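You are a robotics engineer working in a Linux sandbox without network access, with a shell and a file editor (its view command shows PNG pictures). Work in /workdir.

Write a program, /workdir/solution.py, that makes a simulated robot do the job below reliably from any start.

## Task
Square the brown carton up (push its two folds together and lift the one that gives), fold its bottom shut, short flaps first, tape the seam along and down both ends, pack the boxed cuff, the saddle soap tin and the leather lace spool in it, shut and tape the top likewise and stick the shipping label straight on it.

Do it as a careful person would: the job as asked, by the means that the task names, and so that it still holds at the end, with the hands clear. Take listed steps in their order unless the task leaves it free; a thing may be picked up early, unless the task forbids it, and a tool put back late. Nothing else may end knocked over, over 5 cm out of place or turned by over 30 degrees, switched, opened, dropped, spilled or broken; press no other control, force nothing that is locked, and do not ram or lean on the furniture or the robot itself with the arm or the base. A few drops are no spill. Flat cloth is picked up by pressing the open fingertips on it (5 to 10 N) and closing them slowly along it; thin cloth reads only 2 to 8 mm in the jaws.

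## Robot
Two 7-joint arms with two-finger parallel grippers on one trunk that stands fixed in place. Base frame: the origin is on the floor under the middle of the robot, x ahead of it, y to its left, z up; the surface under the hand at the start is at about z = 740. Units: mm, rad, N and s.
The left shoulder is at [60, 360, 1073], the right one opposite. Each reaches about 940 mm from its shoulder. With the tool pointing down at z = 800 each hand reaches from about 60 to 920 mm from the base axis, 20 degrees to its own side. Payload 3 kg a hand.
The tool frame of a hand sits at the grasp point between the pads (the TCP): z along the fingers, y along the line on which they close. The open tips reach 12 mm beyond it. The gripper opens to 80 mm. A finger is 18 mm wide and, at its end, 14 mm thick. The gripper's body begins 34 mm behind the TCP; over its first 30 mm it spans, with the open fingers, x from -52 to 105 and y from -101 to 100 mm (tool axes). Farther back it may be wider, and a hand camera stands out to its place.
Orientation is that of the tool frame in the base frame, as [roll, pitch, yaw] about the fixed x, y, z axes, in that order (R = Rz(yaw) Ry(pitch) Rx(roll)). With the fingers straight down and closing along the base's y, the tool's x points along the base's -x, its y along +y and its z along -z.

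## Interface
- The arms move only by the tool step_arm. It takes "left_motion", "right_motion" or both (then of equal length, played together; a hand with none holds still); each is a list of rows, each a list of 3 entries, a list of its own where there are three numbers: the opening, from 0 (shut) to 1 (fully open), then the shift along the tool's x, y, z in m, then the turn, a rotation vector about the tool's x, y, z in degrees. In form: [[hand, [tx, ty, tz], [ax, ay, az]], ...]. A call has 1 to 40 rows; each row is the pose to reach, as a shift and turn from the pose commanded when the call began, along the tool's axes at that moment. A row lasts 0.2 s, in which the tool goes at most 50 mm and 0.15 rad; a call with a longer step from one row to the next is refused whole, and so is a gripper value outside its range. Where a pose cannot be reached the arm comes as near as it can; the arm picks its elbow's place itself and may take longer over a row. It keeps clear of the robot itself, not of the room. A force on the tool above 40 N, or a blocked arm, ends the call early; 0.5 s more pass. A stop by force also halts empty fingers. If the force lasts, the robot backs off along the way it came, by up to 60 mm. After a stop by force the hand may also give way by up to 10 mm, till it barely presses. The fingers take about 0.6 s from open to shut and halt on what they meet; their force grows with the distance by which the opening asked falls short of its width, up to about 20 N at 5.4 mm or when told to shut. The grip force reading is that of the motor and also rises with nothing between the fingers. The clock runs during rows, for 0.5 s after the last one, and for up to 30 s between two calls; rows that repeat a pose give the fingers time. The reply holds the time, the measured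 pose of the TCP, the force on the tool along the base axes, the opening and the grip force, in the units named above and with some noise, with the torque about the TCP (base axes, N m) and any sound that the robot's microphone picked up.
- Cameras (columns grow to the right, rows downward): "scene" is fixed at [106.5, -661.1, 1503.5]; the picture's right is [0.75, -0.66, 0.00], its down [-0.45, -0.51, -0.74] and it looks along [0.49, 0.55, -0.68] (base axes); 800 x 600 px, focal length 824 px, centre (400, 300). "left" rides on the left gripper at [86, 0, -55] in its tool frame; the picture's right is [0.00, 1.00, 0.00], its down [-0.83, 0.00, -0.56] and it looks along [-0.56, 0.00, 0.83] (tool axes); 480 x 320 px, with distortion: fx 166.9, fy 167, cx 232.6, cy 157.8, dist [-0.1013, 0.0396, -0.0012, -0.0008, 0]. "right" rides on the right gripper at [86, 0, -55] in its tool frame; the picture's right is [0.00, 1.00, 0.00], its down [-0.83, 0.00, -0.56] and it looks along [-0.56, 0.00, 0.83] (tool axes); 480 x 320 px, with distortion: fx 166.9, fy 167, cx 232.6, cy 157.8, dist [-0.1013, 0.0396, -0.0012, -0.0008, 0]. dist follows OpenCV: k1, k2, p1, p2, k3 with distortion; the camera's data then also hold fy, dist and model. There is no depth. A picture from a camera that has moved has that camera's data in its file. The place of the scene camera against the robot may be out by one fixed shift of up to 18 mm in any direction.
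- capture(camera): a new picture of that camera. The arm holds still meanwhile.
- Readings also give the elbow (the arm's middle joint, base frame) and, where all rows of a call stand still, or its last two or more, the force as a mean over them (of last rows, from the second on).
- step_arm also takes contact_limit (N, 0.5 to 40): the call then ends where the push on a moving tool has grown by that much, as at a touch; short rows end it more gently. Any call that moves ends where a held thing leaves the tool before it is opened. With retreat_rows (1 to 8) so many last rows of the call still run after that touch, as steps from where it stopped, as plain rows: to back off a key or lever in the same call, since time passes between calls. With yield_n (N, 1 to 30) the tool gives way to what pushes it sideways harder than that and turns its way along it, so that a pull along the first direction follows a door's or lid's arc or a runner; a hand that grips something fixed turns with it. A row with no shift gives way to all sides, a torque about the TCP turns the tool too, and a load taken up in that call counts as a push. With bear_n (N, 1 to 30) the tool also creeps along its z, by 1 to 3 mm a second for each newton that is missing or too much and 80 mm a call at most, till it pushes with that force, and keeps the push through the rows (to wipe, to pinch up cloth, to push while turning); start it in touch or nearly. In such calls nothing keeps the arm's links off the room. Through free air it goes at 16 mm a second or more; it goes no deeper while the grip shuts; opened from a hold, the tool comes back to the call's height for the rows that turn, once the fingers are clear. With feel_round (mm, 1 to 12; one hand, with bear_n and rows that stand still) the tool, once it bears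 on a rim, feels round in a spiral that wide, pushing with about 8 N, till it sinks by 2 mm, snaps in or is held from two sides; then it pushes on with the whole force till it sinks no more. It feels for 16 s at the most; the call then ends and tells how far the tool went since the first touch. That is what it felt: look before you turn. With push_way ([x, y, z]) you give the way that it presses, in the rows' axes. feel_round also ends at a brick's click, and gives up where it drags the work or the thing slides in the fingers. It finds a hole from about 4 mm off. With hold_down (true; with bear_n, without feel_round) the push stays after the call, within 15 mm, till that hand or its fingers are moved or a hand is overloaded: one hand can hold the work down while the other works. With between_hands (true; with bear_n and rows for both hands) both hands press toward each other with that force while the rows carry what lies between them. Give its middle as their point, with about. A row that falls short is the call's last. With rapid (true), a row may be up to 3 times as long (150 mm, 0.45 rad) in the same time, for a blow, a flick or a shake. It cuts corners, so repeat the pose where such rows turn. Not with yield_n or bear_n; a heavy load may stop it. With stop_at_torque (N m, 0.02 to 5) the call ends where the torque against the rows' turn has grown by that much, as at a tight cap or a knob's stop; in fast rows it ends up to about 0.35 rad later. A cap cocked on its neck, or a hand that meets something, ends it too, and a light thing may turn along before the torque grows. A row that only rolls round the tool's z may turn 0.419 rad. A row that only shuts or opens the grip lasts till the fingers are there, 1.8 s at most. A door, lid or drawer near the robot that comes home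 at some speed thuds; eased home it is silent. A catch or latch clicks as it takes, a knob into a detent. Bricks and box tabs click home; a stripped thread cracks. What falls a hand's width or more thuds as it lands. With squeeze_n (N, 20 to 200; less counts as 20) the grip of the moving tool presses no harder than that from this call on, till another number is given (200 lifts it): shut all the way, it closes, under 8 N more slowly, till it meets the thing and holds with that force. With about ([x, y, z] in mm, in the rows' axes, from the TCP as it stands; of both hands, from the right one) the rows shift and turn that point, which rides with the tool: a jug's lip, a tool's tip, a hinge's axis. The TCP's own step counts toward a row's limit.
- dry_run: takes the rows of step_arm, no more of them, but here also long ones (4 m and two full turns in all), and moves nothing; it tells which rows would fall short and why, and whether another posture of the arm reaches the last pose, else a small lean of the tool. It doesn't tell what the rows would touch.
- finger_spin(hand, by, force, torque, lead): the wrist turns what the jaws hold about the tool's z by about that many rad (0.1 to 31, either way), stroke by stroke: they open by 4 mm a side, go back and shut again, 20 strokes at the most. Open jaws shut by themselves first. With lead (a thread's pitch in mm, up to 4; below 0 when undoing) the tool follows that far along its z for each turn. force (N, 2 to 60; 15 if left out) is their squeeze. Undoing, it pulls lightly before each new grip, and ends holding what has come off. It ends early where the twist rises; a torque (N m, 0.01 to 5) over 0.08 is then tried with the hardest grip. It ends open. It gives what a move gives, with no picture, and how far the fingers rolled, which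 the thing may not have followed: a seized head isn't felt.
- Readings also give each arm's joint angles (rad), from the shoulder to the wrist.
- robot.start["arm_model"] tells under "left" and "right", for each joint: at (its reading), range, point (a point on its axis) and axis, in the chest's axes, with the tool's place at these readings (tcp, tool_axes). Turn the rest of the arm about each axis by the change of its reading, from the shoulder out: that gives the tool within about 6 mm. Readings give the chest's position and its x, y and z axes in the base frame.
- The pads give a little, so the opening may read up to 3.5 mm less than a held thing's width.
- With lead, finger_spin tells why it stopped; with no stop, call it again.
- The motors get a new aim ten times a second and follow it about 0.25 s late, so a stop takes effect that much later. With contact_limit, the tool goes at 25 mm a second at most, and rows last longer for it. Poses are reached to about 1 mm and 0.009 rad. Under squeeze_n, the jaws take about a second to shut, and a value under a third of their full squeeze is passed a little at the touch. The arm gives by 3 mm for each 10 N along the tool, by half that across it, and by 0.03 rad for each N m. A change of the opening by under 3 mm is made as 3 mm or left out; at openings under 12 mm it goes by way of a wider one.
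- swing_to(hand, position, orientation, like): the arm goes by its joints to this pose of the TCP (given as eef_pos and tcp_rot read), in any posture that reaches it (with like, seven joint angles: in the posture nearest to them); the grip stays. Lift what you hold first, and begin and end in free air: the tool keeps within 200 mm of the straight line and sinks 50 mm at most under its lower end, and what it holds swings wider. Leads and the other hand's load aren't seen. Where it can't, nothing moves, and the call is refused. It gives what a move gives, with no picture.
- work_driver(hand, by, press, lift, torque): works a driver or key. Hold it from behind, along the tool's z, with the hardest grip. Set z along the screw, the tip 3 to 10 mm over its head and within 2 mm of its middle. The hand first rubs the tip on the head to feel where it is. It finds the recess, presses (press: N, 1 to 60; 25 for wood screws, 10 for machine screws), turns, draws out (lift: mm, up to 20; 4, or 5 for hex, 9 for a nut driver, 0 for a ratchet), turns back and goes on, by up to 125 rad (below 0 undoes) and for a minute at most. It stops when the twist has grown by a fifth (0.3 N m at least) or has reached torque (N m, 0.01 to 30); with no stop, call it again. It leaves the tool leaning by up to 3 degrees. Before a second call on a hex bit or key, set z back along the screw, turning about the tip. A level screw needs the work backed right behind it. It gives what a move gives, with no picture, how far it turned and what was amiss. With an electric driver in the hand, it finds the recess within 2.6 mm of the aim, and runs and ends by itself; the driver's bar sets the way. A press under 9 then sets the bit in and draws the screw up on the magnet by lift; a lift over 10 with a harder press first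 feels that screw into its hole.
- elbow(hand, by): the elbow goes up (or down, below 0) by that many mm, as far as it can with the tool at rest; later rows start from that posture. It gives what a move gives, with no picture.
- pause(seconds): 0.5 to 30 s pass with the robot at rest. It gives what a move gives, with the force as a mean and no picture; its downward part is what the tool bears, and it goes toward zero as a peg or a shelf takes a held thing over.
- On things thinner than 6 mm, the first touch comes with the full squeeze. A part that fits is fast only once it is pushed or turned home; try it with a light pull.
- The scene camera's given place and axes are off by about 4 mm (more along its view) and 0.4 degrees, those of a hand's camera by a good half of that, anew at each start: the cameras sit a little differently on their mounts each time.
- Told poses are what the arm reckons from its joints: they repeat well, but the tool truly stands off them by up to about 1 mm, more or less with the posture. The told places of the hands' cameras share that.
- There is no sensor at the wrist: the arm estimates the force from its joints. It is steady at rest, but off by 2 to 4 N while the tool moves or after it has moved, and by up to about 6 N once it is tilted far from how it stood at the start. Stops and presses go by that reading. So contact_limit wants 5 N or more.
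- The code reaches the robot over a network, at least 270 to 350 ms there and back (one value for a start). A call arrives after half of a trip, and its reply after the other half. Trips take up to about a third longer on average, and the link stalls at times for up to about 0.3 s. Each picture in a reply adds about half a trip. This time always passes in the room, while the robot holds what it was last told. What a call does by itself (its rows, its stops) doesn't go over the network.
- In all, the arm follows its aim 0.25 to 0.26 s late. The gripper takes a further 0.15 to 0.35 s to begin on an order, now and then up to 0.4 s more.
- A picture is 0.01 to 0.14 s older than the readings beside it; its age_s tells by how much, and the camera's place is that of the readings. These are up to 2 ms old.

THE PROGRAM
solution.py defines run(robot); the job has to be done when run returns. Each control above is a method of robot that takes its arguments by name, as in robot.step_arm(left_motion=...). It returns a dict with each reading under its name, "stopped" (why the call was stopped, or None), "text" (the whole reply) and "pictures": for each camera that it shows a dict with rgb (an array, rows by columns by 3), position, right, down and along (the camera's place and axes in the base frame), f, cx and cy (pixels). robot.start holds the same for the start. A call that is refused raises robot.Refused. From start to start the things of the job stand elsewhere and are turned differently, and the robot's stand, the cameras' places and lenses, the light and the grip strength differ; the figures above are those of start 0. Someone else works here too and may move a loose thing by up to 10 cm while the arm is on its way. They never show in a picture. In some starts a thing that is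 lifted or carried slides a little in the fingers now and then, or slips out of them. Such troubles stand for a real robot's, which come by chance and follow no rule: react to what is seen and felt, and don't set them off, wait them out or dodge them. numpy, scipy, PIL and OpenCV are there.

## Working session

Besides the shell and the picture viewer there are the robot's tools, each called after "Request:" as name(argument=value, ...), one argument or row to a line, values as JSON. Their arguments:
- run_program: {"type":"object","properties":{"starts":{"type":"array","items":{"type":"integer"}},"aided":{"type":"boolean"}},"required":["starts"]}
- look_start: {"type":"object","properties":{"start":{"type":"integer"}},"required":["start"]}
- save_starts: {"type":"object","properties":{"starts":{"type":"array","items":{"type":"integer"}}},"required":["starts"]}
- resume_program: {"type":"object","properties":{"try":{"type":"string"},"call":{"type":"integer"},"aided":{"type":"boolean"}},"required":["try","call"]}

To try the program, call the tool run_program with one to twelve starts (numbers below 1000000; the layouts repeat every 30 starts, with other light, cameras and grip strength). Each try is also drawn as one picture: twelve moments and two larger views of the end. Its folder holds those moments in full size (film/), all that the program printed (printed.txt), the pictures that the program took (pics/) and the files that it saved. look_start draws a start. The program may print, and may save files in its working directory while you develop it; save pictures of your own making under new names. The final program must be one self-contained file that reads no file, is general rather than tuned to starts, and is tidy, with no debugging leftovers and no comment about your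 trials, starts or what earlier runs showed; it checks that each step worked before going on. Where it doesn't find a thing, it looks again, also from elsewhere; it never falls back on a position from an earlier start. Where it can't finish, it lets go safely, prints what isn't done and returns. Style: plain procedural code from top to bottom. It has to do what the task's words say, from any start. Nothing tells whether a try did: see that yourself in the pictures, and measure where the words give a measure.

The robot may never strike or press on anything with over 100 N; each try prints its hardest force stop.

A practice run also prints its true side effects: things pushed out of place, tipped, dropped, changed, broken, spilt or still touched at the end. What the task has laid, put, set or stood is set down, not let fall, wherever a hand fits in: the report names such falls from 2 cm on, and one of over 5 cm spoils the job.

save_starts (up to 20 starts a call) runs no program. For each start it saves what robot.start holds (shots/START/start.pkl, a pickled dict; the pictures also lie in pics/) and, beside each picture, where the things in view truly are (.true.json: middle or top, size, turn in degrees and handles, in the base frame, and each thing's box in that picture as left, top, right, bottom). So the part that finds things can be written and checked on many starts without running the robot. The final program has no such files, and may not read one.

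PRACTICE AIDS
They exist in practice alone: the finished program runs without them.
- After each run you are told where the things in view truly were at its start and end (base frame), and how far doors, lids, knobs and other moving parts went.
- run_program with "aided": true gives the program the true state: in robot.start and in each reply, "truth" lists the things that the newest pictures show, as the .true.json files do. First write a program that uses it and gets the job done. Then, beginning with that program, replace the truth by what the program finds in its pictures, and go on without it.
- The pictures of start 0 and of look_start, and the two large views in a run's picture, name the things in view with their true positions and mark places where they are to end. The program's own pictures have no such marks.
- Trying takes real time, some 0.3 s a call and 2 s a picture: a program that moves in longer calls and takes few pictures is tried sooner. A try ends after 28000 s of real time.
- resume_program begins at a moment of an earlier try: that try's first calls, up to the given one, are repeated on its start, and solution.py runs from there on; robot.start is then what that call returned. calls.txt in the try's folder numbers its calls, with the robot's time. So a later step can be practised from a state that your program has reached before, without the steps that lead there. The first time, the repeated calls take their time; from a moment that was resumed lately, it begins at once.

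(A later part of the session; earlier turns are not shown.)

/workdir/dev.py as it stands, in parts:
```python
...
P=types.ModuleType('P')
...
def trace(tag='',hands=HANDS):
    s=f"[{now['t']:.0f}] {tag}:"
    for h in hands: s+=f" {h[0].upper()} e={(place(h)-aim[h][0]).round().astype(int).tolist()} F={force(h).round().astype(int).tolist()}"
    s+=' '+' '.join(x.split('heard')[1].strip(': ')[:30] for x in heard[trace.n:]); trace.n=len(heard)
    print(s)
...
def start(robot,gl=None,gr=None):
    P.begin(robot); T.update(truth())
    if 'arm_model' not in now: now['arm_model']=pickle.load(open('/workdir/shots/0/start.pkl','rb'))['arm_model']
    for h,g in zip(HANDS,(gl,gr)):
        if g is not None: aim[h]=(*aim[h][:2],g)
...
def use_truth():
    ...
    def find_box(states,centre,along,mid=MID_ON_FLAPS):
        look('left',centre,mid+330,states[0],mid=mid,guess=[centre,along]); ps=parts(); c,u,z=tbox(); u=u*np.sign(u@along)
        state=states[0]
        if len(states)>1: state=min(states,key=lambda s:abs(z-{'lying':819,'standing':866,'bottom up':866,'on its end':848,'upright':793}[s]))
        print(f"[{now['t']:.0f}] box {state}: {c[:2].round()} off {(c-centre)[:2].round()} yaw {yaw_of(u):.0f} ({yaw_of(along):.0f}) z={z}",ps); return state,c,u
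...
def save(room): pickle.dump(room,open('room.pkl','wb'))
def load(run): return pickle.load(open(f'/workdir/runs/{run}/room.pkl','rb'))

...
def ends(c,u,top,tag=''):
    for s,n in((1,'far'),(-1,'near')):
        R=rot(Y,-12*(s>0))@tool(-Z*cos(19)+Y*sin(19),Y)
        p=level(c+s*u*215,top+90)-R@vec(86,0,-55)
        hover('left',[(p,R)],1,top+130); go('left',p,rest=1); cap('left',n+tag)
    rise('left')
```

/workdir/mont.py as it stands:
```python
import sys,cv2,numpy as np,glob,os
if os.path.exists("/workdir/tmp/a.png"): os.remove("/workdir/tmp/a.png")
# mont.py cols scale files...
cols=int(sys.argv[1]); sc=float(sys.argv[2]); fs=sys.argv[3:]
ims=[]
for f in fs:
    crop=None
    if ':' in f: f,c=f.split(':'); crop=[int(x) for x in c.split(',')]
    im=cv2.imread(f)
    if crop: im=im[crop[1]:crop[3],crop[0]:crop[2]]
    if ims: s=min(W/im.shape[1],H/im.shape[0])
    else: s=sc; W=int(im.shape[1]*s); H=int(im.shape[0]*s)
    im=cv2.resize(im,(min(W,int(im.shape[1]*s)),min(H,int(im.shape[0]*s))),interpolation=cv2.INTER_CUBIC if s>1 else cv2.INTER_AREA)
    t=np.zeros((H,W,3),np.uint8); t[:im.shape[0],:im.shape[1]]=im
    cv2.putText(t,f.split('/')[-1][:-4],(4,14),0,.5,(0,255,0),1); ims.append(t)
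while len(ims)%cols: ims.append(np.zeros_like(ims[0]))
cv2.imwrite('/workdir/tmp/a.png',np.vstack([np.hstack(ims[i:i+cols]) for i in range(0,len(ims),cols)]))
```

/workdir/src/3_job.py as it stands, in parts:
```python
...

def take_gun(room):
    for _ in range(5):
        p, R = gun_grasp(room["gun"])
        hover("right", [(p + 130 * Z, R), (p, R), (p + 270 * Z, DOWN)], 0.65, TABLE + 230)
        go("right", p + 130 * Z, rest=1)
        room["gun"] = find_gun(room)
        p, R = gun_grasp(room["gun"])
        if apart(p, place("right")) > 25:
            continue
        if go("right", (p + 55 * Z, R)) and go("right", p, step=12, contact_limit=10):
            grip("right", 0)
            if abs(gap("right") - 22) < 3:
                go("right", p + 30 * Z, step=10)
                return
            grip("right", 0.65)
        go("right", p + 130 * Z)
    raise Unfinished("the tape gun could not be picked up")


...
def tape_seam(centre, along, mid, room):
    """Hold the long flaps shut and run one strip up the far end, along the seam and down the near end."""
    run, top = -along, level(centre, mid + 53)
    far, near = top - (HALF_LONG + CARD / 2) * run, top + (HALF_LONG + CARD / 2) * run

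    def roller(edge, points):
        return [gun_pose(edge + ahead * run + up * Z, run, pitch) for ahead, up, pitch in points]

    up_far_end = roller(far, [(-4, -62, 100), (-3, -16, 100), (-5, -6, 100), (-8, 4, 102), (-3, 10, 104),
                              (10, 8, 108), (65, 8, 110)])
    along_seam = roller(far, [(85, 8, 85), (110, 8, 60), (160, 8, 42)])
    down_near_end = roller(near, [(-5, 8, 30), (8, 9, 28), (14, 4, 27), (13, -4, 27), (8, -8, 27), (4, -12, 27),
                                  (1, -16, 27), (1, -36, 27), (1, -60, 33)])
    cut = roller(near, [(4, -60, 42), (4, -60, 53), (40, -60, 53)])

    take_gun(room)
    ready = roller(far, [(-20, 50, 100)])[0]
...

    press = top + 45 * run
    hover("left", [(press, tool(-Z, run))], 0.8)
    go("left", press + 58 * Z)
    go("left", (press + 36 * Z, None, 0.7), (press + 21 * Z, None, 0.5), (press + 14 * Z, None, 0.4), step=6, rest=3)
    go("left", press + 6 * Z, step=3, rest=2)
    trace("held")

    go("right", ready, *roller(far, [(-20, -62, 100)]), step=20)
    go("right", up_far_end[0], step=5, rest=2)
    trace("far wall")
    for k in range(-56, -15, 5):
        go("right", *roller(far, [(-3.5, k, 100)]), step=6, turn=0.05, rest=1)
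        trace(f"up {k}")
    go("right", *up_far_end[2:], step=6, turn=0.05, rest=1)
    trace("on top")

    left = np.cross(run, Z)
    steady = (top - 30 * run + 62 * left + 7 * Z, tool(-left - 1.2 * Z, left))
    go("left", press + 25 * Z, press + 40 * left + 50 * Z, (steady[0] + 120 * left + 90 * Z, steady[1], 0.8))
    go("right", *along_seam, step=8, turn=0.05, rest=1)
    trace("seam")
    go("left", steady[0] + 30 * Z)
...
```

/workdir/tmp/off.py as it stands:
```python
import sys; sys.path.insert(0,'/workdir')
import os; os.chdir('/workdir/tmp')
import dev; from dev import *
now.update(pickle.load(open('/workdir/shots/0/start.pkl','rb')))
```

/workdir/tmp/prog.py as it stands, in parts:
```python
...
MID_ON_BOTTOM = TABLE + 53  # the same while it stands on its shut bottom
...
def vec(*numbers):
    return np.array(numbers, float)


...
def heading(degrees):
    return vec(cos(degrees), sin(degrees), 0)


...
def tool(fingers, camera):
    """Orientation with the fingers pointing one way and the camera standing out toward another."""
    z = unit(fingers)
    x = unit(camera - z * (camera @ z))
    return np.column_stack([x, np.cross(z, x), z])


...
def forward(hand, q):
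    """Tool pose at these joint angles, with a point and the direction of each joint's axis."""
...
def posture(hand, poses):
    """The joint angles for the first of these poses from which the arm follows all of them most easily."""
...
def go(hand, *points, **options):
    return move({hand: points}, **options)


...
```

Request:
resume_program(
  try="061_start26",
  call=434,
  aided=true,
)

```text
start 26: the program ran to its end; ended at 1059 s after 3 calls; force stops 0; side effects: order carton front top is still touched; order gun is still touched; picture: runs/062_start26/film.png
truly, at the start (base frame, mm): brown carton middle [500.0, 95.0, 742.0], turned -90.0 degrees; boxed cuff middle [588.0, 428.0, 758.0], turned -116.0 degrees; brown carton inside top [455.0, 95.0, 818.0], turned -90.0 degrees; saddle soap tin middle [660.0, 239.0, 753.0], turned -30.0 degrees; leather lace spool middle [465.0, 386.0, 758.0], turned 152.0 degrees; shipping label middle [610.0, -365.0, 815.0], turned -90.0 degrees; brown carton back wall middle [500.0, -55.0, 751.0], turned to 178.0 degrees (shut 90.0, open 0.0); brown carton back bottom flap middle [411.0, -55.0, 751.0], turned to 0.0 degrees (shut 90.0, open 0.0); brown carton back top flap middle [589.0, -55.0, 751.0], turned to 0.0 degrees (shut 90.0, open 0.0); red tape gun middle [440.0, -381.0, 769.0], turned 90.0 degrees; brown carton front bottom flap middle [411.0, 95.0, 742.0], turned to 0.0 degrees (shut 90.0, open 0.0); brown carton front top flap middle [589.0, 95.0, 742.0], turned to 0.0 degrees (shut 90.0, open 0.0); brown carton left wall middle [500.0, 125.0, 748.0], turned to 2.0 degrees (shut 90.0, open 0.0); label feeder middle [636.0, -365.0, 777.0], turned -90.0 degrees; brown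 carton left bottom flap middle [415.0, 125.0, 748.0], turned to 0.0 degrees (shut 90.0, open 0.0); brown carton left top flap middle [585.0, 125.0, 748.0], turned to 0.0 degrees (shut 90.0, open 0.0)
truly, at the end (base frame, mm): brown carton middle [512.0, 153.0, 792.0], turned 7.0 degrees; brown carton front top flap middle [517.0, 115.0, 843.0], turned to 90.3 degrees (shut 90.0, open 0.0); red tape gun middle [280.0, 73.0, 920.0], turned -4.0 degrees; brown carton left top flap middle [456.0, 70.0, 838.0], turned to 91.6 degrees (shut 90.0, open 0.0); brown carton back top flap middle [533.0, 39.0, 843.0], turned to 90.3 degrees (shut 90.0, open 0.0); brown carton front bottom flap middle [517.0, 115.0, 742.0], turned to 90.0 degrees (shut 90.0, open 0.0); brown carton left wall middle [419.0, 63.0, 792.0], turned to 87.5 degrees (shut 90.0, open 0.0); carton leaflet middle [869.0, -15.0, 873.0], turned -90.0 degrees; card bundle middle [840.0, 425.0, 761.0], turned -90.0 degrees
truly, parts that move: brown carton back wall turns from 90 (shut) to 0 (open) degrees: 178 at the start, 92.5 to 178 on the way, 92.6 at the end; brown carton back bottom flap turns from 90 (shut) to 0 (open) degrees: 0 at the start, 0 to 0 on the way, 0 at the end; brown carton back top flap turns from 90 (shut) to 0 (open) degrees: 0 at the start, 0 to 90.4 on the way, 90.3 at the end; brown carton front bottom flap turns from 90 (shut) to 0 (open) degrees: 0 at the start, 0 to 90 on the way, 90 at the end; brown carton front top flap turns from 90 (shut) to 0 (open) degrees: 0 at the start, 0 to 90.4 on the way, 90.3 at the end; brown carton left wall turns from 90 (shut) to 0 (open) degrees: 2 at the start, 2 to 87.5 on the way, 87.5 at the end; brown carton left bottom flap turns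 from 90 (shut) to 0 (open) degrees: 0 at the start, 0 to 95.4 on the way, 95.3 at the end; brown carton left top flap turns from 90 (shut) to 0 (open) degrees: 0 at the start, 0 to 91.7 on the way, 91.6 at the end
scene [('brown carton', [512.0, 153.0, 792.0], 90, None), ('red tape gun', [280.0, 73.0, 920.0], 90, [[186.0, 79.0, 930.0]]), ('brown carton left wall', [419.0, 63.0, 792.0], None, None), ('brown carton back wall', [538.0, 1.0, 792.0], None, None)]
right [('red tape gun', [280.0, 73.0, 920.0], 90, [[186.0, 79.0, 930.0]]), ('brown carton left wall', [419.0, 63.0, 792.0], None, None)]
left [('brown carton', [512.0, 153.0, 792.0], 90, None), ('red tape gun', [280.0, 73.0, 920.0], 90, [[186.0, 79.0, 930.0]]), ('brown carton left wall', [419.0, 63.0, 792.0], None, None)]
[240.9  75.7 913.7] [[-0.87  0.5   0.01]
 [ 0.01 -0.01  1.  ]
 [ 0.5   0.87  0.01]] 26.6 [-0.33, -1.29, -1.01] [-17.3   2.7  13.4] [0.541, 0.218, 0.363, 2.777, 2.47, 1.405, -1.014] [168.0, -261.3, 1365.1]
[523.  135.7 859. ] [[ 0.    1.   -0.  ]
 [ 0.77 -0.   -0.64]
 [-0.64  0.   -0.77]] [7.2 1.1 8.8]
```

```bash
cd /workdir; python mont.py 2 1.7 runs/062_start26/v00_scene.png:150,150,550,450 runs/062_start26/v01_right.png runs/062_start26/v02_left.png runs/062_start26/film/11*.png
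```

```text
(no output)
```

View /workdir/tmp/a.png

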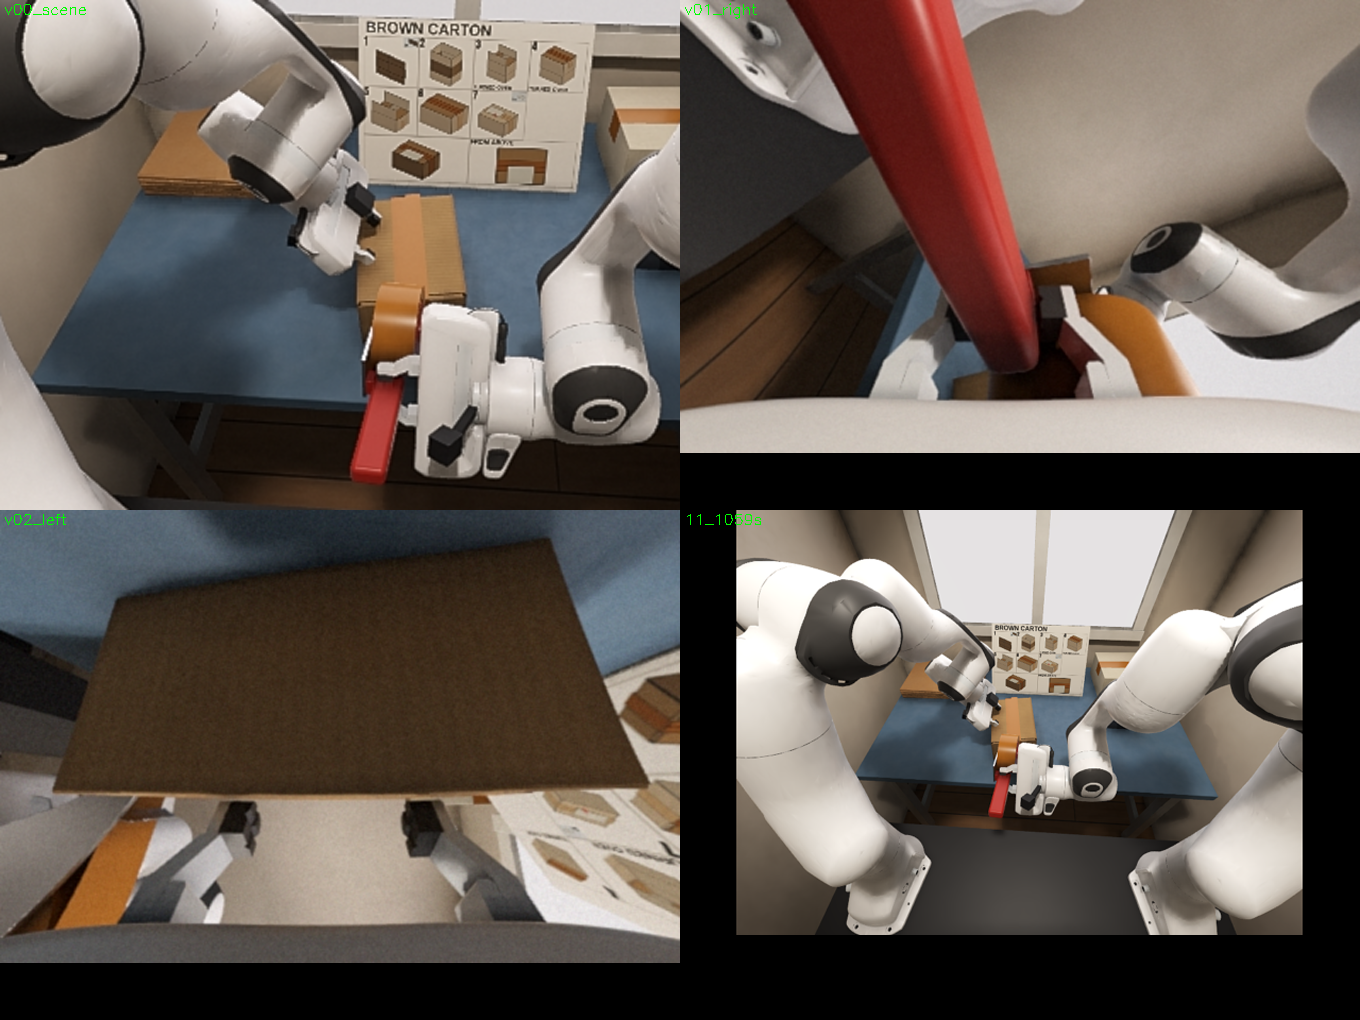

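```bash
cd /workdir; python - <<'E'
s=open('src/3_job.py').read()
a=s.index('    up_far_end = roller('); b=s.index('    take_gun(room)\n    ready')
s=s[:a]+'''    up_far_end = roller(far, [(-4, -42, 100), (-3, -14, 100), (-14, -6, 100), (-14, 8, 102), (-3, 14, 104),
                              (10, 8, 108), (65, 8, 110)])
    along_seam = roller(far, [(85, 8, 85), (110, 8, 60), (160, 8, 45)])
    down_near_end = roller(near, [(-5, 8, 40), (10, 9, 38), (21, 3, 36), (21, -12, 34), (14, -20, 34), (1, -22, 34),
                                  (1, -43, 34)])
    cut = roller(near, [(4, -43, 42), (4, -43, 53), (40, -43, 53)])

'''+s[b:]
s=s.replace('''    for k in range(-56, -15, 5):
        go("right", *roller(far, [(-3.5, k, 100)]), step=6, turn=0.05, rest=1)
        trace(f"up {k}")
''','''    go("right", *up_far_end[1:2], step=6, turn=0.05, rest=1)
    trace("up")
''').replace("(-20, -62, 100)","(-20, -42, 100)")
open('src/3_job.py','w').write(s)
E
cat > solution.py <<'E'
import sys; sys.path.insert(0,'/workdir')
import dev; from dev import *
def run(robot):
    start(robot,1,1); use_truth(); room=load('052_start26'); save(room); room['flat']=None
    c,u=vec(489,71,740),heading(-0.6)
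    tape_seam(c,u,MID_ON_BOTTOM,room)
    _,c,u=P.find_box(('shut',),c,u,MID_ON_BOTTOM)
    ends(c,u,846,'1')
E
```

```text
(no output)
```

Request:
resume_program(
  try="057_start26",
  call=392,
  aided=true,
)

```text
start 26: the program ran to its end; ended at 1079 s after 48 calls; force stops 0; side effects: none; picture: runs/063_start26/film.png
truly, at the start (base frame, mm): brown carton middle [500.0, 95.0, 742.0], turned -90.0 degrees; boxed cuff middle [588.0, 428.0, 758.0], turned -116.0 degrees; brown carton inside top [455.0, 95.0, 818.0], turned -90.0 degrees; saddle soap tin middle [660.0, 239.0, 753.0], turned -30.0 degrees; leather lace spool middle [465.0, 386.0, 758.0], turned 152.0 degrees; shipping label middle [610.0, -365.0, 815.0], turned -90.0 degrees; brown carton back wall middle [500.0, -55.0, 751.0], turned to 178.0 degrees (shut 90.0, open 0.0); brown carton back bottom flap middle [411.0, -55.0, 751.0], turned to 0.0 degrees (shut 90.0, open 0.0); brown carton back top flap middle [589.0, -55.0, 751.0], turned to 0.0 degrees (shut 90.0, open 0.0); red tape gun middle [440.0, -381.0, 769.0], turned 90.0 degrees; brown carton front bottom flap middle [411.0, 95.0, 742.0], turned to 0.0 degrees (shut 90.0, open 0.0); brown carton front top flap middle [589.0, 95.0, 742.0], turned to 0.0 degrees (shut 90.0, open 0.0); brown carton left wall middle [500.0, 125.0, 748.0], turned to 2.0 degrees (shut 90.0, open 0.0); label feeder middle [636.0, -365.0, 777.0], turned -90.0 degrees; brown carton left bottom flap middle [415.0, 125.0, 748.0], turned to 0.0 degrees (shut 90.0, open 0.0); brown carton left top flap middle [585.0, 125.0, 748.0], turned to 0.0 degrees (shut 90.0, open 0.0)
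truly, at the end (base frame, mm): brown carton middle [487.0, 148.0, 792.0], turned 0.0 degrees; shipping label middle [610.0, -365.0, 815.0], turned -90.0 degrees; red tape gun middle [441.0, -385.0, 769.0], turned 90.0 degrees; label feeder middle [636.0, -365.0, 777.0], turned -90.0 degrees; brown carton left top flap middle [421.0, 73.0, 838.0], turned to 91.6 degrees (shut 90.0, open 0.0); brown carton left wall middle [383.0, 72.0, 792.0], turned to 87.5 degrees (shut 90.0, open 0.0); brown carton back top flap middle [493.0, 33.0, 843.0], turned to 90.3 degrees (shut 90.0, open 0.0); brown carton front top flap middle [487.0, 110.0, 843.0], turned to 90.3 degrees (shut 90.0, open 0.0); brown carton back wall middle [492.0, -5.0, 792.0], turned to 92.5 degrees (shut 90.0, open 0.0); taped parcel middle [870.0, -440.0, 800.0], turned -87.0 degrees
truly, parts that move: brown carton back wall turns from 90 (shut) to 0 (open) degrees: 178 at the start, 92.5 to 178 on the way, 92.5 at the end; brown carton back bottom flap turns from 90 (shut) to 0 (open) degrees: 0 at the start, 0 to 0 on the way, 0 at the end; brown carton back top flap turns from 90 (shut) to 0 (open) degrees: 0 at the start, 0 to 90.4 on the way, 90.3 at the end; brown carton front bottom flap turns from 90 (shut) to 0 (open) degrees: 0 at the start, 0 to 0 on the way, 0 at the end; brown carton front top flap turns from 90 (shut) to 0 (open) degrees: 0 at the start, 0 to 90.4 on the way, 90.3 at the end; brown carton left wall turns from 90 (shut) to 0 (open) degrees: 2 at the start, 2 to 87.5 on the way, 87.5 at the end; brown carton left bottom flap turns from 90 (shut) to 0 (open) degrees: 0 at the start, 0 to 95.4 on the way, 95.3 at the end; brown carton left top flap turns from 90 (shut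) to 0 (open) degrees: 0 at the start, 0 to 91.7 on the way, 91.6 at the end
[ 0.11  0.45 -0.01  1.85  1.65  1.5   1.01]
[991] held: L e=[1, 0, 4] F=[-2, 1, 10] R e=[0, 0, 0] F=[-2, 5, -3] 
[997] far wall: L e=[1, 0, 4] F=[-2, 1, 10] R e=[1, -1, 1] F=[4, 4, -1] rip
[999] up: L e=[1, 0, 4] F=[-2, 1, 10] R e=[1, -1, 1] F=[6, 3, -3] rip
[1004] on top: L e=[1, 0, 4] F=[-1, 1, 10] R e=[1, 0, 4] F=[0, 4, 8] rip, rip
[1017] seam: L e=[-1, 1, 0] F=[2, 1, -5] R e=[0, -1, 2] F=[-2, 5, 5] rip, rip, rip, rip
[1028] near wall: L e=[1, 0, 6] F=[1, 0, 9] R e=[-3, -1, 0] F=[-8, 4, 0] rip, rip, rip, snap, rip
[1033] cut: L e=[1, 0, 6] F=[1, 1, 9] R e=[0, -2, 0] F=[-1, 5, -3] snap
[1065] box shut: [490.  71.] off [1. 0.] yaw -1 (-1) z=792.0 btf=90 bw=92 ftf=90 ltf=92 lw=88 rbf=96 rtf=93 rw=88
```

```bash
cd /workdir; python mont.py 2 1.1 runs/063_start26/v0*far*.png runs/063_start26/v0*near*.png runs/063_start26/v0*shut*.png; tail -25 runs/063_start26/calls.txt | head -20
```

```text
416 1018.4 s step_arm
417 1020.8 s step_arm
418 1028.3 s step_arm
419 1032.6 s step_arm
420 1034.8 s step_arm
421 1036.8 s step_arm
422 1039.1 s step_arm
423 1048.1 s step_arm
424 1049.6 s step_arm
425 1051.6 s step_arm
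426 1054.3 s step_arm
427 1055.9 s step_arm
428 1057.0 s step_arm
429 1061.4 s swing_to
430 1063.3 s step_arm
431 1064.6 s step_arm
432 1065.0 s capture
433 1068.0 s swing_to
434 1069.6 s step_arm
435 1070.0 s capture
```

View /workdir/tmp/a.png

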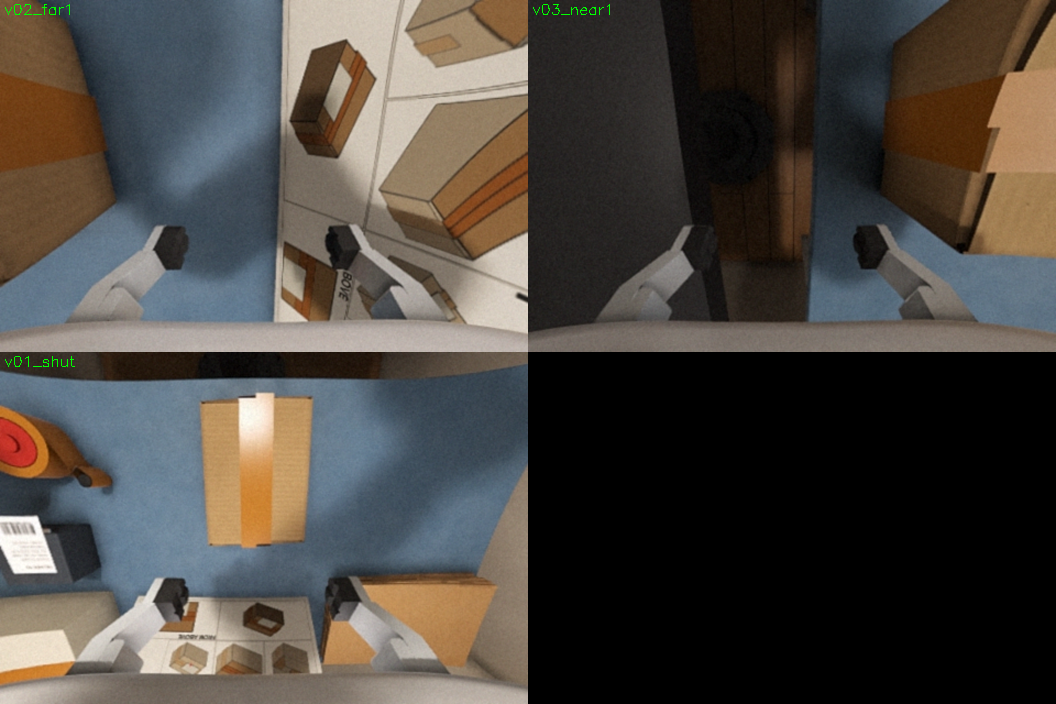

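```bash
cd /workdir; sed -i 's/(-4, -42, 100)/(-4, -40, 100)/; s/(-20, -42, 100)/(-20, -40, 100)/; s/(1, -43, 34)/(1, -38, 34)/; s/(4, -43, 42), (4, -43, 53), (40, -43, 53)/(4, -38, 42), (4, -38, 53), (40, -38, 53)/' src/3_job.py; cat runs/030_start26/solution.py; cat runs/030_start26/printed.txt | cut -c1-250; cat runs/031_start26/solution.py; cat runs/031_start26/printed.txt | cut -c1-250; python - <<'E'
import json,glob
for s in range(30):
    for f in sorted(glob.glob(f'/workdir/shots/{s}/pics/*scene.true.json')):
        T={t['name']:t for t in json.load(open(f))} if isinstance(json.load(open(f)),list) else None
        if T is None: print(json.load(open(f)).keys()); break
        l=T.get('shipping label'); g=T.get('red tape gun'); fd=T.get('label feeder')
        print(s,l and (l['centre'],l['yaw']+90),g and (g['handles'],g['yaw']),fd and (fd['centre'],fd['size']))
E
```

```text
import sys; sys.path.insert(0,'/workdir')
from lib import *
def lab(tag=''):
    t=truth().get('shipping label'); print('   ',tag,t and {k:v for k,v in t.items() if k!='name'})
def run(robot):
    init(robot,.8,1)
    E=V(553,-365,815); a=X; p=np.radians(60)
    zt=a*np.cos(p)-Z*np.sin(p); R=frame(zt,a*np.sin(p)+Z*np.cos(p))
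    tip=lambda d,h:E+a*d+Z*h-12*zt
    go('right',(V(500,-365,1000),None,1)); go('right',(V(500,-365,1000),down(0),.4)); print(joints('right'))
    go('right',(V(500,-365,1000),R,.4),tag='pitched'); print(joints('right'))
    go('left',(V(480,250,1050)))
    pc,Rc=campose(V(560,-130,1000),E,-X); print(upright('left',pc,Rc))
    pc,Rc=campose(V(560,-130,1000),E,X); print(upright('left',pc,Rc))
    go('right',tip(-10,50),tip(-10,0),hold=2,tag='front'); print(joints('right')); cap('right','a'); lab()
    go('right',tip(14,0),v=6,hold=2,tag='in'); cap('right','b'); lab()
    go('right',(tip(14,1),None,.28),(tip(14,2),None,.16),(tip(14,3),None,0),hold=5,tag='shut'); cap('right','c'); lab(); cap('scene','c2')
    go('right',tip(14,15),v=4,hold=2,tag='lift'); cap('right','d'); lab()
    go('right',tip(-10,40),v=4,hold=2,tag='lift'); cap('right','e'); lab(); cap('scene','e2')
    go('right',tip(-30,120),v=8,hold=2,tag='lift'); cap('right','f'); lab(); cap('scene','f2')
[ 0.054 -0.223 -0.066  2.517 -0.019  0.852  0.009]
[338] pitched R p=[500.2, -365.5, 999.7] e=[0.2, -0.5, -0.3] a=0.4 F=[-0.8, 3.5, 0.8] g=32.2 
[-0.175 -0.354  0.243  2.855  0.36   0.115  1.307]
[0.58854909 0.7167918  0.05725205 1.78072052 2.02374423 1.12931406
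 0.56730939]
[ 0.82030515  0.6860699   0.01389592  1.37930958  0.27896924  0.87675396
 -0.91455773]
[343] front R p=[537.2, -365.3, 825.0] e=[0.2, -0.3, -0.4] a=0.3 F=[0.3, 2.7, 0.7] g=32.2 
[ 0.199  0.379 -0.258  2.704 -0.22  -0.463  1.784]
     {'centre': [610.0, -365.0, 815.0], 'size': [76.0, 114.0, 0.0], 'yaw': -90.0, 'tilt': 0, 'foot_top_z': [814.0, 816.0]}
[346] in R p=[560.8, -366.0, 825.3] e=[-0.2, -1.0, -0.1] a=0.3 F=[-1.0, 3.3, 1.6] g=32.2 
     {'centre': [610.0, -365.0, 815.0], 'size': [76.0, 114.0, 0.0], 'yaw': -90.0, 'tilt': 0, 'foot_top_z': [814.0, 816.0]}
[349] shut R p=[561.2, -365.7, 836.8] e=[0.2, -0.7, 8.4] a=1.3 F=[-4.6, 3.6, 18.6] g=6.1 
     {'centre': [613.0, -365.0, 825.0], 'size': [76.0, 114.0, 0.0], 'yaw': -90.0, 'tilt': 0, 'foot_top_z': [815.0, 835.0]}
[352] lift R p=[566.2, -365.7, 844.0] e=[5.2, -0.7, 3.6] a=1.4 F=[13.1, 1.5, 6.2] g=2.2 
     {'centre': [616.0, -365.0, 829.0], 'size': [76.0, 114.0, 0.0], 'yaw': -90.0, 'tilt': 0, 'foot_top_z': [815.0, 843.0]}
[355] lift R p=[537.0, -365.8, 864.7] e=[0.0, -0.8, -0.7] a=0.3 F=[1.7, 3.5, 1.2] g=0.3 
     {'centre': [585.0, -365.0, 838.0], 'size': [76.0, 114.0, 0.0], 'yaw': -90.0, 'tilt': 20, 'foot_top_z': [815.0, 862.0]}
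[360] lift R p=[517.1, -365.3, 945.0] e=[0.1, -0.3, -0.4] a=0.2 F=[0.0, 3.6, 0.2] g=0.3 
     {'centre': [543.0, -365.0, 890.0], 'size': [76.0, 114.0, 0.0], 'yaw': -90.0, 'tilt': 67, 'foot_top_z': [838.0, 942.0]}
import sys; sys.path.insert(0,'/workdir')
from lib import *
def lab(tag=''):
    t=truth().get('shipping label'); print('   ',tag,t and {k:v for k,v in t.items() if k not in('name','size')})
def run(robot):
    init(robot,.8,0)
    a=X; p=np.radians(60)
    zt=a*np.cos(p)-Z*np.sin(p); R=frame(zt,a*np.sin(p)+Z*np.cos(p))
    F=V(556,63,919)
    arc=lambda t,r=84: F+r*(-a*np.cos(np.radians(t))+Z*np.sin(np.radians(t)))-32*zt
    pc,Rc=campose(V(530,260,1000),F-a*50,-X); go('left',(V(500,330,1080),None,0)); jump('left',pc+V(0,60,60),Rc); go('left',pc+V(0,40,0))
    go('right',V(520,-365,1070),V(520,-150,1070),arc(68)+Z*20,tag='over'); cap('left','a'); lab()
    for n,t in zip('bcde',(60,40,20,3)):
        go('right',arc(t+10),arc(t),v=8,hold=1,tag=str(t)); cap('left',n); lab()
    grip('right',.25,hold=6,tag='open'); cap('left','f'); lab()
    go('right',pos('right')-zt*25,v=5,hold=1,tag='out'); cap('left','g'); lab()
    go('right',pos('right')-zt*60,v=10,hold=1,tag='out'); cap('left','h'); lab()
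    pause(3); cap('left','i'); lab()
jump left [-0.26  0.43  0.01  2.24  1.35  1.9   0.52] [-0.26  0.43  0.02  2.24  1.36  1.9   0.52] [259.9, 412.0, 1325.8]
[373] over R p=[508.2, 62.3, 1046.6] e=[-0.3, -0.7, 2.0] a=0.1 F=[-0.1, 3.2, 1.0] g=0.3 
     {'centre': [534.0, 62.0, 992.0], 'yaw': -90.0, 'tilt': 67, 'foot_top_z': [940.0, 1044.0]}
[377] 60 R p=[496.9, 63.0, 1020.7] e=[-1.1, 0.0, 1.2] a=0.0 F=[0.9, 2.2, 0.2] g=0.3 
     {'centre': [526.0, 63.0, 968.0], 'yaw': -90.0, 'tilt': 68, 'foot_top_z': [919.0, 1018.0]}
[379] 40 R p=[474.3, 63.1, 1001.7] e=[-1.4, 0.1, 1.0] a=0.0 F=[0.7, 2.6, 1.2] g=0.3 
     {'centre': [515.0, 63.0, 959.0], 'yaw': -90.0, 'tilt': 45, 'foot_top_z': [919.0, 999.0]}
[382] 20 R p=[460.2, 63.2, 976.4] e=[-0.9, 0.2, 1.0] a=0.0 F=[0.8, 4.1, 1.2] g=0.3 
     {'centre': [507.0, 63.0, 946.0], 'yaw': -90.0, 'tilt': 28, 'foot_top_z': [919.0, 974.0]}
[384] 3 R p=[455.3, 63.0, 954.8] e=[-0.8, 0.0, 3.7] a=0.4 F=[-1.4, 1.1, 8.6] g=0.3 
     {'centre': [505.0, 63.0, 935.0], 'yaw': -90.0, 'tilt': 1, 'foot_top_z': [919.0, 952.0]}
[388] open R p=[455.6, 63.0, 954.7] e=[-0.5, 0.0, 3.6] a=0.6 F=[0.2, 1.8, 1.5] g=20.2 
     {'centre': [500.0, 63.0, 933.0], 'yaw': -90.0, 'tilt': 0, 'foot_top_z': [919.0, 947.0]}
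[391] out R p=[442.1, 62.9, 976.8] e=[-1.0, -0.1, 0.4] a=0.2 F=[0.1, 2.1, -0.5] g=20.2 
     {'centre': [479.0, 59.0, 950.0], 'yaw': -93.0, 'tilt': 7, 'foot_top_z': [926.0, 973.0]}
[394] out R p=[411.0, 62.4, 1029.9] e=[-1.1, -0.5, 1.1] a=0.2 F=[-1.3, 2.1, 0.8] g=20.2 
     {'centre': [425.0, 19.0, 920.0], 'yaw': -97.0, 'tilt': 0, 'foot_top_z': [919.0, 921.0]}
     {'centre': [425.0, 19.0, 920.0], 'yaw': -97.0, 'tilt': 0, 'foot_top_z': [919.0, 921.0]}
dict_keys(['time_s', 'things'])
dict_keys(['time_s', 'things'])
dict_keys(['time_s', 'things'])
dict_keys(['time_s', 'things'])
dict_keys(['time_s', 'things'])
dict_keys(['time_s', 'things'])
dict_keys(['time_s', 'things'])
dict_keys(['time_s', 'things'])
dict_keys(['time_s', 'things'])
dict_keys(['time_s', 'things'])
dict_keys(['time_s', 'things'])
dict_keys(['time_s', 'things'])
dict_keys(['time_s', 'things'])
dict_keys(['time_s', 'things'])
dict_keys(['time_s', 'things'])
dict_keys(['time_s', 'things'])
dict_keys(['time_s', 'things'])
dict_keys(['time_s', 'things'])
dict_keys(['time_s', 'things'])
dict_keys(['time_s', 'things'])
dict_keys(['time_s', 'things'])
dict_keys(['time_s', 'things'])
dict_keys(['time_s', 'things'])
dict_keys(['time_s', 'things'])
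dict_keys(['time_s', 'things'])
dict_keys(['time_s', 'things'])
dict_keys(['time_s', 'things'])
dict_keys(['time_s', 'things'])
dict_keys(['time_s', 'things'])
dict_keys(['time_s', 'things'])
```

```bash
cd /workdir; python - <<'E'
import json,glob,numpy as np
for s in range(30):
    T={}
    for f in sorted(glob.glob(f'/workdir/shots/{s}/pics/*.true.json')):
        T.update({t['name']:t for t in json.load(open(f))['things']})
    l=T.get('shipping label'); g=T.get('red tape gun'); fd=T.get('label feeder'); b=T.get('card bundle')
    print(s,l and (l['centre'][:2],round((l['yaw']+90+180)%360-180)),g and (g['handles'][0][:2],g['yaw']),b and b['centre'][:2], fd['size'] if s==0 else '')
E
grep -n "def frame" -A6 lib.py; python mont.py 3 1.0 runs/030_start26/{a,b,c,d,e,f}.png runs/031_start26/{e,f,g}.png
```

```text
8:def frame(z,y):
9-    z=unit(z); y=np.asarray(y,float); y=unit(y-z*(y@z)); return np.column_stack([np.cross(y,z),y,z])
10:def framex(z,x):
11-    z=unit(z); x=np.asarray(x,float); x=unit(x-z*(x@z)); return np.column_stack([x,np.cross(z,x),z])
12-DOWN=frame(-Z,Y)
13-def down(deg=0): return rot(Z,deg)@DOWN
14-def pos(h): return np.array(S[h+'_eef_pos'],float)
15-def ori(h): return Rot.from_euler('xyz',S[h+'_tcp_rot']).as_matrix()
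16-def force(h): return np.array(S[h+'_wrist_force'],float)Traceback (most recent call last):
  File "<stdin>", line 7, in <module>
TypeError: 'NoneType' object is not subscriptable
[ WARN:0@0.008] global loadsave.cpp:275 findDecoder imread_('runs/030_start26/a.png'): can't open/read file: check file path/integrity
Traceback (most recent call last):
  File "/workdir/mont.py", line 12, in <module>
    else: s=sc; W=int(im.shape[1]*s); H=int(im.shape[0]*s)
                      ^^^^^^^^
AttributeError: 'NoneType' object has no attribute 'shape'
```

View /workdir/tmp/a.png

```text
The path /workdir/tmp/a.png does not exist. Please provide a valid path.
```

```bash
cd /workdir; ls runs/030_start26 runs/031_start26 | head -60; python - <<'E'
import json,glob,numpy as np
for s in range(30):
    T={}
    for f in sorted(glob.glob(f'/workdir/shots/{s}/pics/*.true.json')):
        T.update({t['name']:t for t in json.load(open(f))['things']})
    l=T.get('shipping label'); g=T.get('red tape gun'); fd=T.get('label feeder'); b=T.get('card bundle')
    print(s,l and (l['centre'][:2],round((l['yaw']+90+180)%360-180)),g and (g['handles'][0][:2],g['yaw']),b and b['centre'][:2], fd and fd['size'] if s<3 else '')
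E
```

```text
runs/030_start26:
calls.txt
film
film.png
pics
printed.txt
solution.py
v_a.json
v_a.png
v_b.json
v_b.png
v_c.json
v_c.png
v_c2.json
v_c2.png
v_d.json
v_d.png
v_e.json
v_e.png
v_e2.json
v_e2.png
v_f.json
v_f.png
v_f2.json
v_f2.png

runs/031_start26:
calls.txt
film
film.png
pics
printed.txt
solution.py
v_a.json
v_a.png
v_b.json
v_b.png
v_c.json
v_c.png
v_d.json
v_d.png
v_e.json
v_e.png
v_f.json
v_f.png
v_g.json
v_g.png
v_h.json
v_h.png
v_i.json
v_i.png
0 ([578.0, -450.0], -19) None [840.0, 375.0] None
1 ([515.0, -341.0], 9) None [790.0, 475.0] None
2 ([510.0, -365.0], 0) None None [120.0, 118.0, 75.0]
3 ([572.0, -289.0], -20) None None 
4 ([513.0, -381.0], -12) ([324.0, -461.0], 74.0) [740.0, 425.0] 
5 ([643.0, -320.0], -34) ([472.0, -447.0], 83.0) None 
6 ([510.0, -465.0], 0) None [740.0, 325.0] 
7 ([560.0, -315.0], 0) ([407.0, -425.0], 90.0) None 
8 ([572.0, -375.0], 26) None None 
9 ([545.0, -349.0], -4) ([394.0, -409.0], 83.0) None 
10 ([606.0, -406.0], -4) None None 
11 ([510.0, -365.0], 0) ([357.0, -475.0], 90.0) None 
12 ([455.0, -283.0], 2) None [740.0, 525.0] 
13 ([591.0, -433.0], -34) None None 
14 ([512.0, -330.0], 22) ([370.0, -474.0], 93.0) [740.0, 425.0] 
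15 ([524.0, -328.0], -10) None None 
16 ([510.0, -365.0], 0) None [740.0, 425.0] 
17 ([499.0, -350.0], 31) ([319.0, -357.0], 91.0) [740.0, 475.0] 
18 ([536.0, -466.0], -10) None [790.0, 375.0] 
19 ([499.0, -390.0], 19) ([356.0, -453.0], 88.0) None 
20 ([547.0, -240.0], 4) None [790.0, 475.0] 
21 ([637.0, -308.0], 15) ([442.0, -462.0], 71.0) None 
22 ([510.0, -365.0], 0) None [740.0, 425.0] 
23 ([572.0, -224.0], -18) None [790.0, 475.0] 
24 ([510.0, -365.0], 0) None None 
25 ([510.0, -415.0], 0) None [740.0, 375.0] 
26 ([610.0, -365.0], 0) ([457.0, -475.0], 90.0) None 
27 ([510.0, -415.0], 0) None None 
28 ([560.0, -415.0], 0) None [790.0, 375.0] 
29 ([515.0, -401.0], 4) None [740.0, 425.0] 
```

```bash
cd /workdir; python mont.py 3 0.95 runs/030_start26/v_{a,b,c,d,e,f}.png runs/031_start26/v_{e,f,g}.png
```

```text
(no output)
```

View /workdir/tmp/a.png

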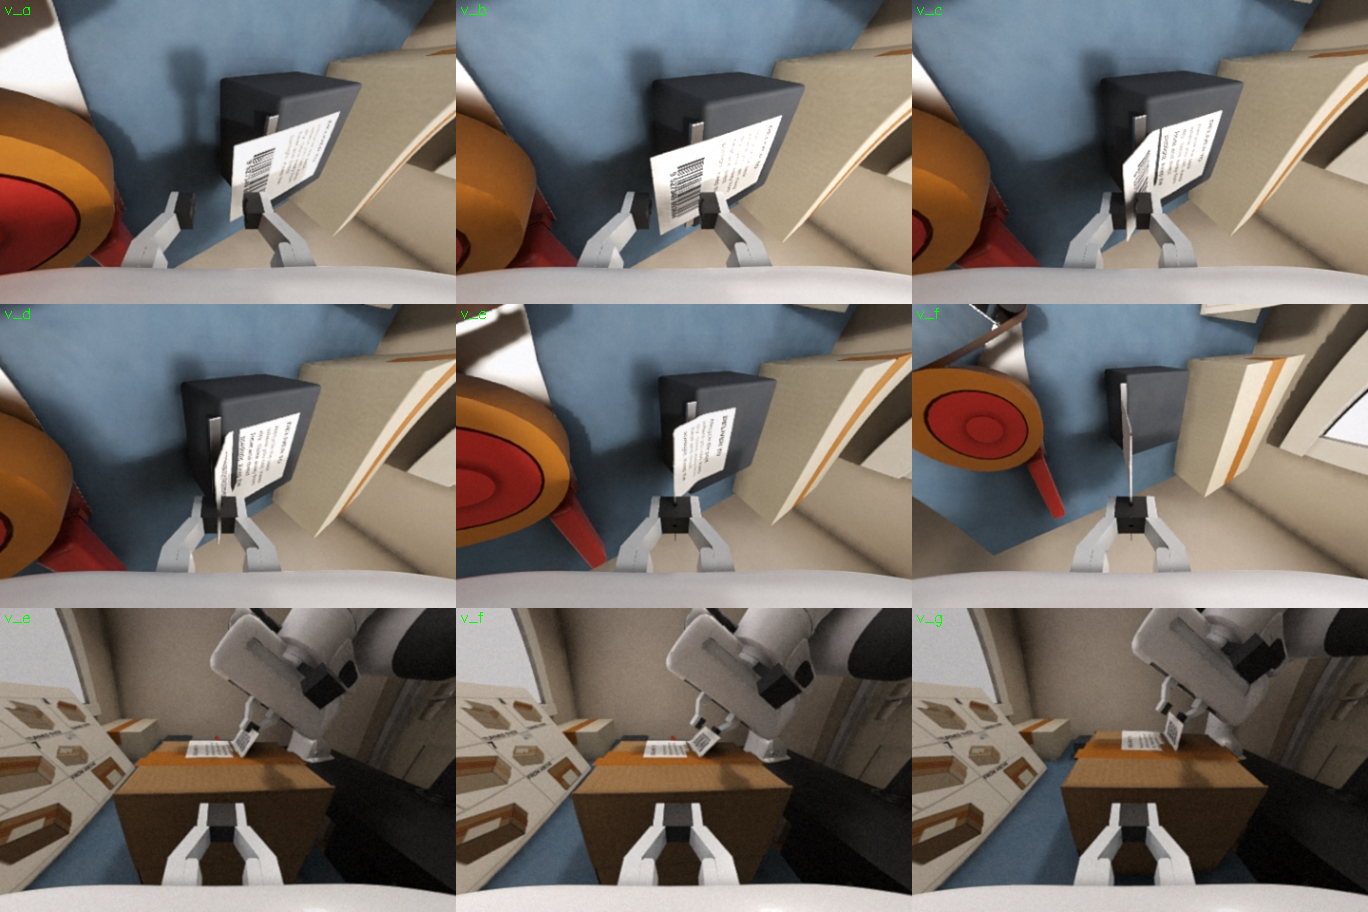

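```bash
cd /workdir/tmp; cat > t.py <<'E'
from off import *
np.set_printoptions(precision=2,suppress=True,linewidth=200)
L=[(455,-283,2),(499,-350,31),(499,-390,19),(510,-365,0),(510,-465,0),(513,-381,-12),(524,-328,-10),(591,-433,-34),(643,-320,-34),(572,-224,-18),(572,-375,26)]
def reach(hand,p,R):
    c,q=posture(hand,[(p,R)]); p0,R0=forward(hand,q)[:2]
    lo,hi=np.array(now['arm_model'][hand]['range']).T
    return c,np.minimum(q-lo,hi-q).min(),np.linalg.norm(p0-p),q
for x,y,yaw in L:
    a=heading(yaw); E=vec(x,y,815)-57*a
    print(x,y,yaw)
    for pitch in (60,70,78):
        s=f'   {pitch}:'
        for cam in (1,-1):
          for roll in (-30,0,30):
            R=tool(a*cos(pitch)-Z*sin(pitch),cam*np.cross(Z,a))@rot(Y,roll)
            c,m,e,q=reach('right',E+10*a+15*Z,R); s+=f' {c:5.2f}'
          s+=' |'
        c,m,e,q=reach('left',E+10*a+15*Z,tool(a*cos(pitch)-Z*sin(pitch),np.cross(Z,a))); s+=f' L {c:5.2f}'
        c,m,e,q=reach('left',E+10*a+15*Z,tool(a*cos(pitch)-Z*sin(pitch),np.cross(Z,a))@rot(Y,-25)); s+=f' {c:5.2f}'
        c,m,e,q=reach('right',E+10*a+15*Z,tool(a*cos(pitch)-Z*sin(pitch),np.cross(Z,a))); print(s,q,round(e,1))
E
python t.py
```

```text
455 -283 2
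   60:  0.07  0.62  0.20 |  0.46  0.62  0.07 | L  0.01  0.01 [-0.2   0.09  0.33  2.7  -2.67  0.18 -1.96] 1.2
   70:  0.05  0.26  0.08 |  0.08  0.26  0.05 | L  0.00  0.01 [ 0.05  0.13 -0.02  2.66 -2.29 -0.01 -2.43] 0.1
   78:  0.04  0.18  0.07 |  0.07  0.11  0.04 | L  0.00  0.00 [ 0.91  0.11 -0.42  2.87  1.07 -0.05  0.96] 2.5
499 -350 31
   60:  0.54  0.08  0.01 |  0.12  0.23  0.54 | L  2.65  0.01 [ 0.02  0.13  0.01  2.66  2.    0.27 -0.89] 0.1
   70:  0.26  0.02  0.01 |  0.01  0.09  0.26 | L  1.97  0.01 [ 0.11  0.14 -0.    2.68  1.56  0.14 -0.4 ] 0.1
   78:  0.09  0.04  0.01 |  0.01  0.04  0.05 | L  1.60  0.00 [ 0.16  0.12 -0.07  2.75  0.9   0.13  0.23] 0.3
499 -390 19
   60:  0.36  0.20  0.01 |  0.12  0.34  0.36 | L  3.62  0.01 [-0.03  0.14  0.    2.64  2.2   0.22 -0.95] 0.0
   70:  0.15  0.02  0.01 |  0.01  0.03  0.15 | L  3.65  0.00 [ 0.05  0.15  0.    2.66  1.69  0.09 -0.38] 0.1
   78:  0.06  0.04  0.01 |  0.01  0.04  0.02 | L  3.89  0.00 [ 0.11  0.13 -0.09  2.76  0.92  0.09  0.36] 0.4
510 -365 0
   60:  0.02  0.49  0.02 |  0.14  0.49  0.02 | L  0.01  0.01 [-0.03  0.27  0.01  2.92 -0.02 -0.57  1.57] 1.7
   70:  0.02  0.14  0.02 |  0.02  0.09  0.02 | L  0.00  0.00 [-0.01  0.17 -0.02  2.88 -0.05 -0.26  1.59] 0.8
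   78:  0.06  0.06  0.01 |  0.01  0.06  0.01 | L  0.03  0.00 [ 0.4   0.15 -0.25  2.78  0.72  0.01  1.  ] 0.7
510 -465 0
   60:  0.17  0.36  0.01 |  0.11  0.36  0.17 | L  9.68  0.82 [-0.56  0.29  0.13  2.87 -0.36 -0.52  1.49] 1.4
   70:  0.02  0.02  0.01 |  0.01  0.04  0.02 | L 11.98  1.32 [-0.06  0.21 -0.    2.59  1.76  0.02 -0.25] 0.0
   78:  0.09  0.03  0.01 |  0.01  0.03  0.02 | L 14.52  2.00 [-0.01  0.16 -0.11  2.73  0.77  0.06  0.69] 0.3
513 -381 -12
   60:  0.02  0.44  0.11 |  0.27  0.44  0.02 | L  0.01  0.00 [ 0.19  0.28 -0.1   2.9   0.25 -0.55  1.64] 1.6
   70:  0.01  0.02  0.02 |  0.02  0.02  0.01 | L  0.00  0.00 [-0.24  0.2  -0.    2.58 -1.91 -0.01 -2.83] 0.0
   78:  0.04  0.08  0.02 |  0.02  0.04  0.01 | L  0.04  0.00 [ 0.36  0.14 -0.33  2.81  0.13 -0.01  1.68] 0.7
524 -328 -10
   60:  0.01  0.33  0.18 |  0.33  0.33  0.01 | L  0.01  0.01 [ 0.42  0.3  -0.14  2.85  0.39 -0.51  1.65] 1.4
   70:  0.01  0.02  0.02 |  0.02  0.02  0.01 | L  0.00  0.00 [-0.1   0.21 -0.    2.59 -1.73  0.03 -2.91] 0.0
   78:  0.04  0.08  0.02 |  0.02  0.02  0.01 | L  0.00  0.00 [ 0.64  0.18 -0.45  2.77  0.26  0.02  1.68] 0.7
591 -433 -34
   60:  0.01  0.02  0.33 |  0.36  0.02  0.01 | L  1.36  0.33 [-0.18  0.31 -0.    2.4  -1.83  0.21 -2.52] 0.0
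   70:  0.01  0.01  0.07 |  0.07  0.01  0.01 | L  4.01  1.54 [-0.2   0.3   0.    2.46 -1.18  0.14 -3.16] 0.0
   78:  0.04  0.09  0.02 |  0.02  0.01  0.01 | L  7.83  3.70 [ 0.69  0.39 -0.66  2.5   0.55  0.19  1.72] 0.4
643 -320 -34
   60:  0.01  0.01  0.46 |  0.45  0.01  0.01 | L  0.00  0.01 [ 0.09  0.39 -0.    2.28 -1.42  0.32 -2.68] 0.0
   70:  0.01  0.01  0.17 |  0.13  0.01  0.01 | L  0.00  0.01 [ 0.08  0.39 -0.    2.31 -0.92  0.27 -3.17] 0.0
   78:  0.03  0.06  0.02 |  0.02  0.00  0.01 | L  0.07  0.00 [-0.37  0.44  0.45  2.27 -0.83  0.42 -3.33] 0.3
572 -224 -18
   60:  0.01  0.02  0.47 |  0.47  0.02  0.01 | L  0.01  0.01 [ 0.25  0.29 -0.    2.43 -1.69  0.27 -2.52] 0.0
   70:  0.01  0.01  0.19 |  0.19  0.01  0.01 | L  0.00  0.01 [ 0.22  0.29 -0.    2.47 -1.15  0.19 -3.06] 0.0
   78:  0.02  0.07  0.02 |  0.02  0.01  0.01 | L  0.00  0.01 [-0.24  0.33  0.47  2.46 -0.91  0.32 -3.35] 0.5
572 -375 26
   60:  0.38  0.02  0.01 |  0.04  0.08  0.38 | L 10.18  0.16 [ 0.    0.26  0.    2.47  1.86  0.23 -0.7 ] 0.0
   70:  0.13  0.01  0.01 |  0.01  0.01  0.13 | L  9.97  0.13 [ 0.04  0.26  0.    2.52  1.28  0.14 -0.09] 0.0
   78:  0.08  0.01  0.01 |  0.01  0.01  0.02 | L 10.11  0.13 [-0.02  0.24 -0.    2.57  0.59  0.17  0.53] 0.0
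```

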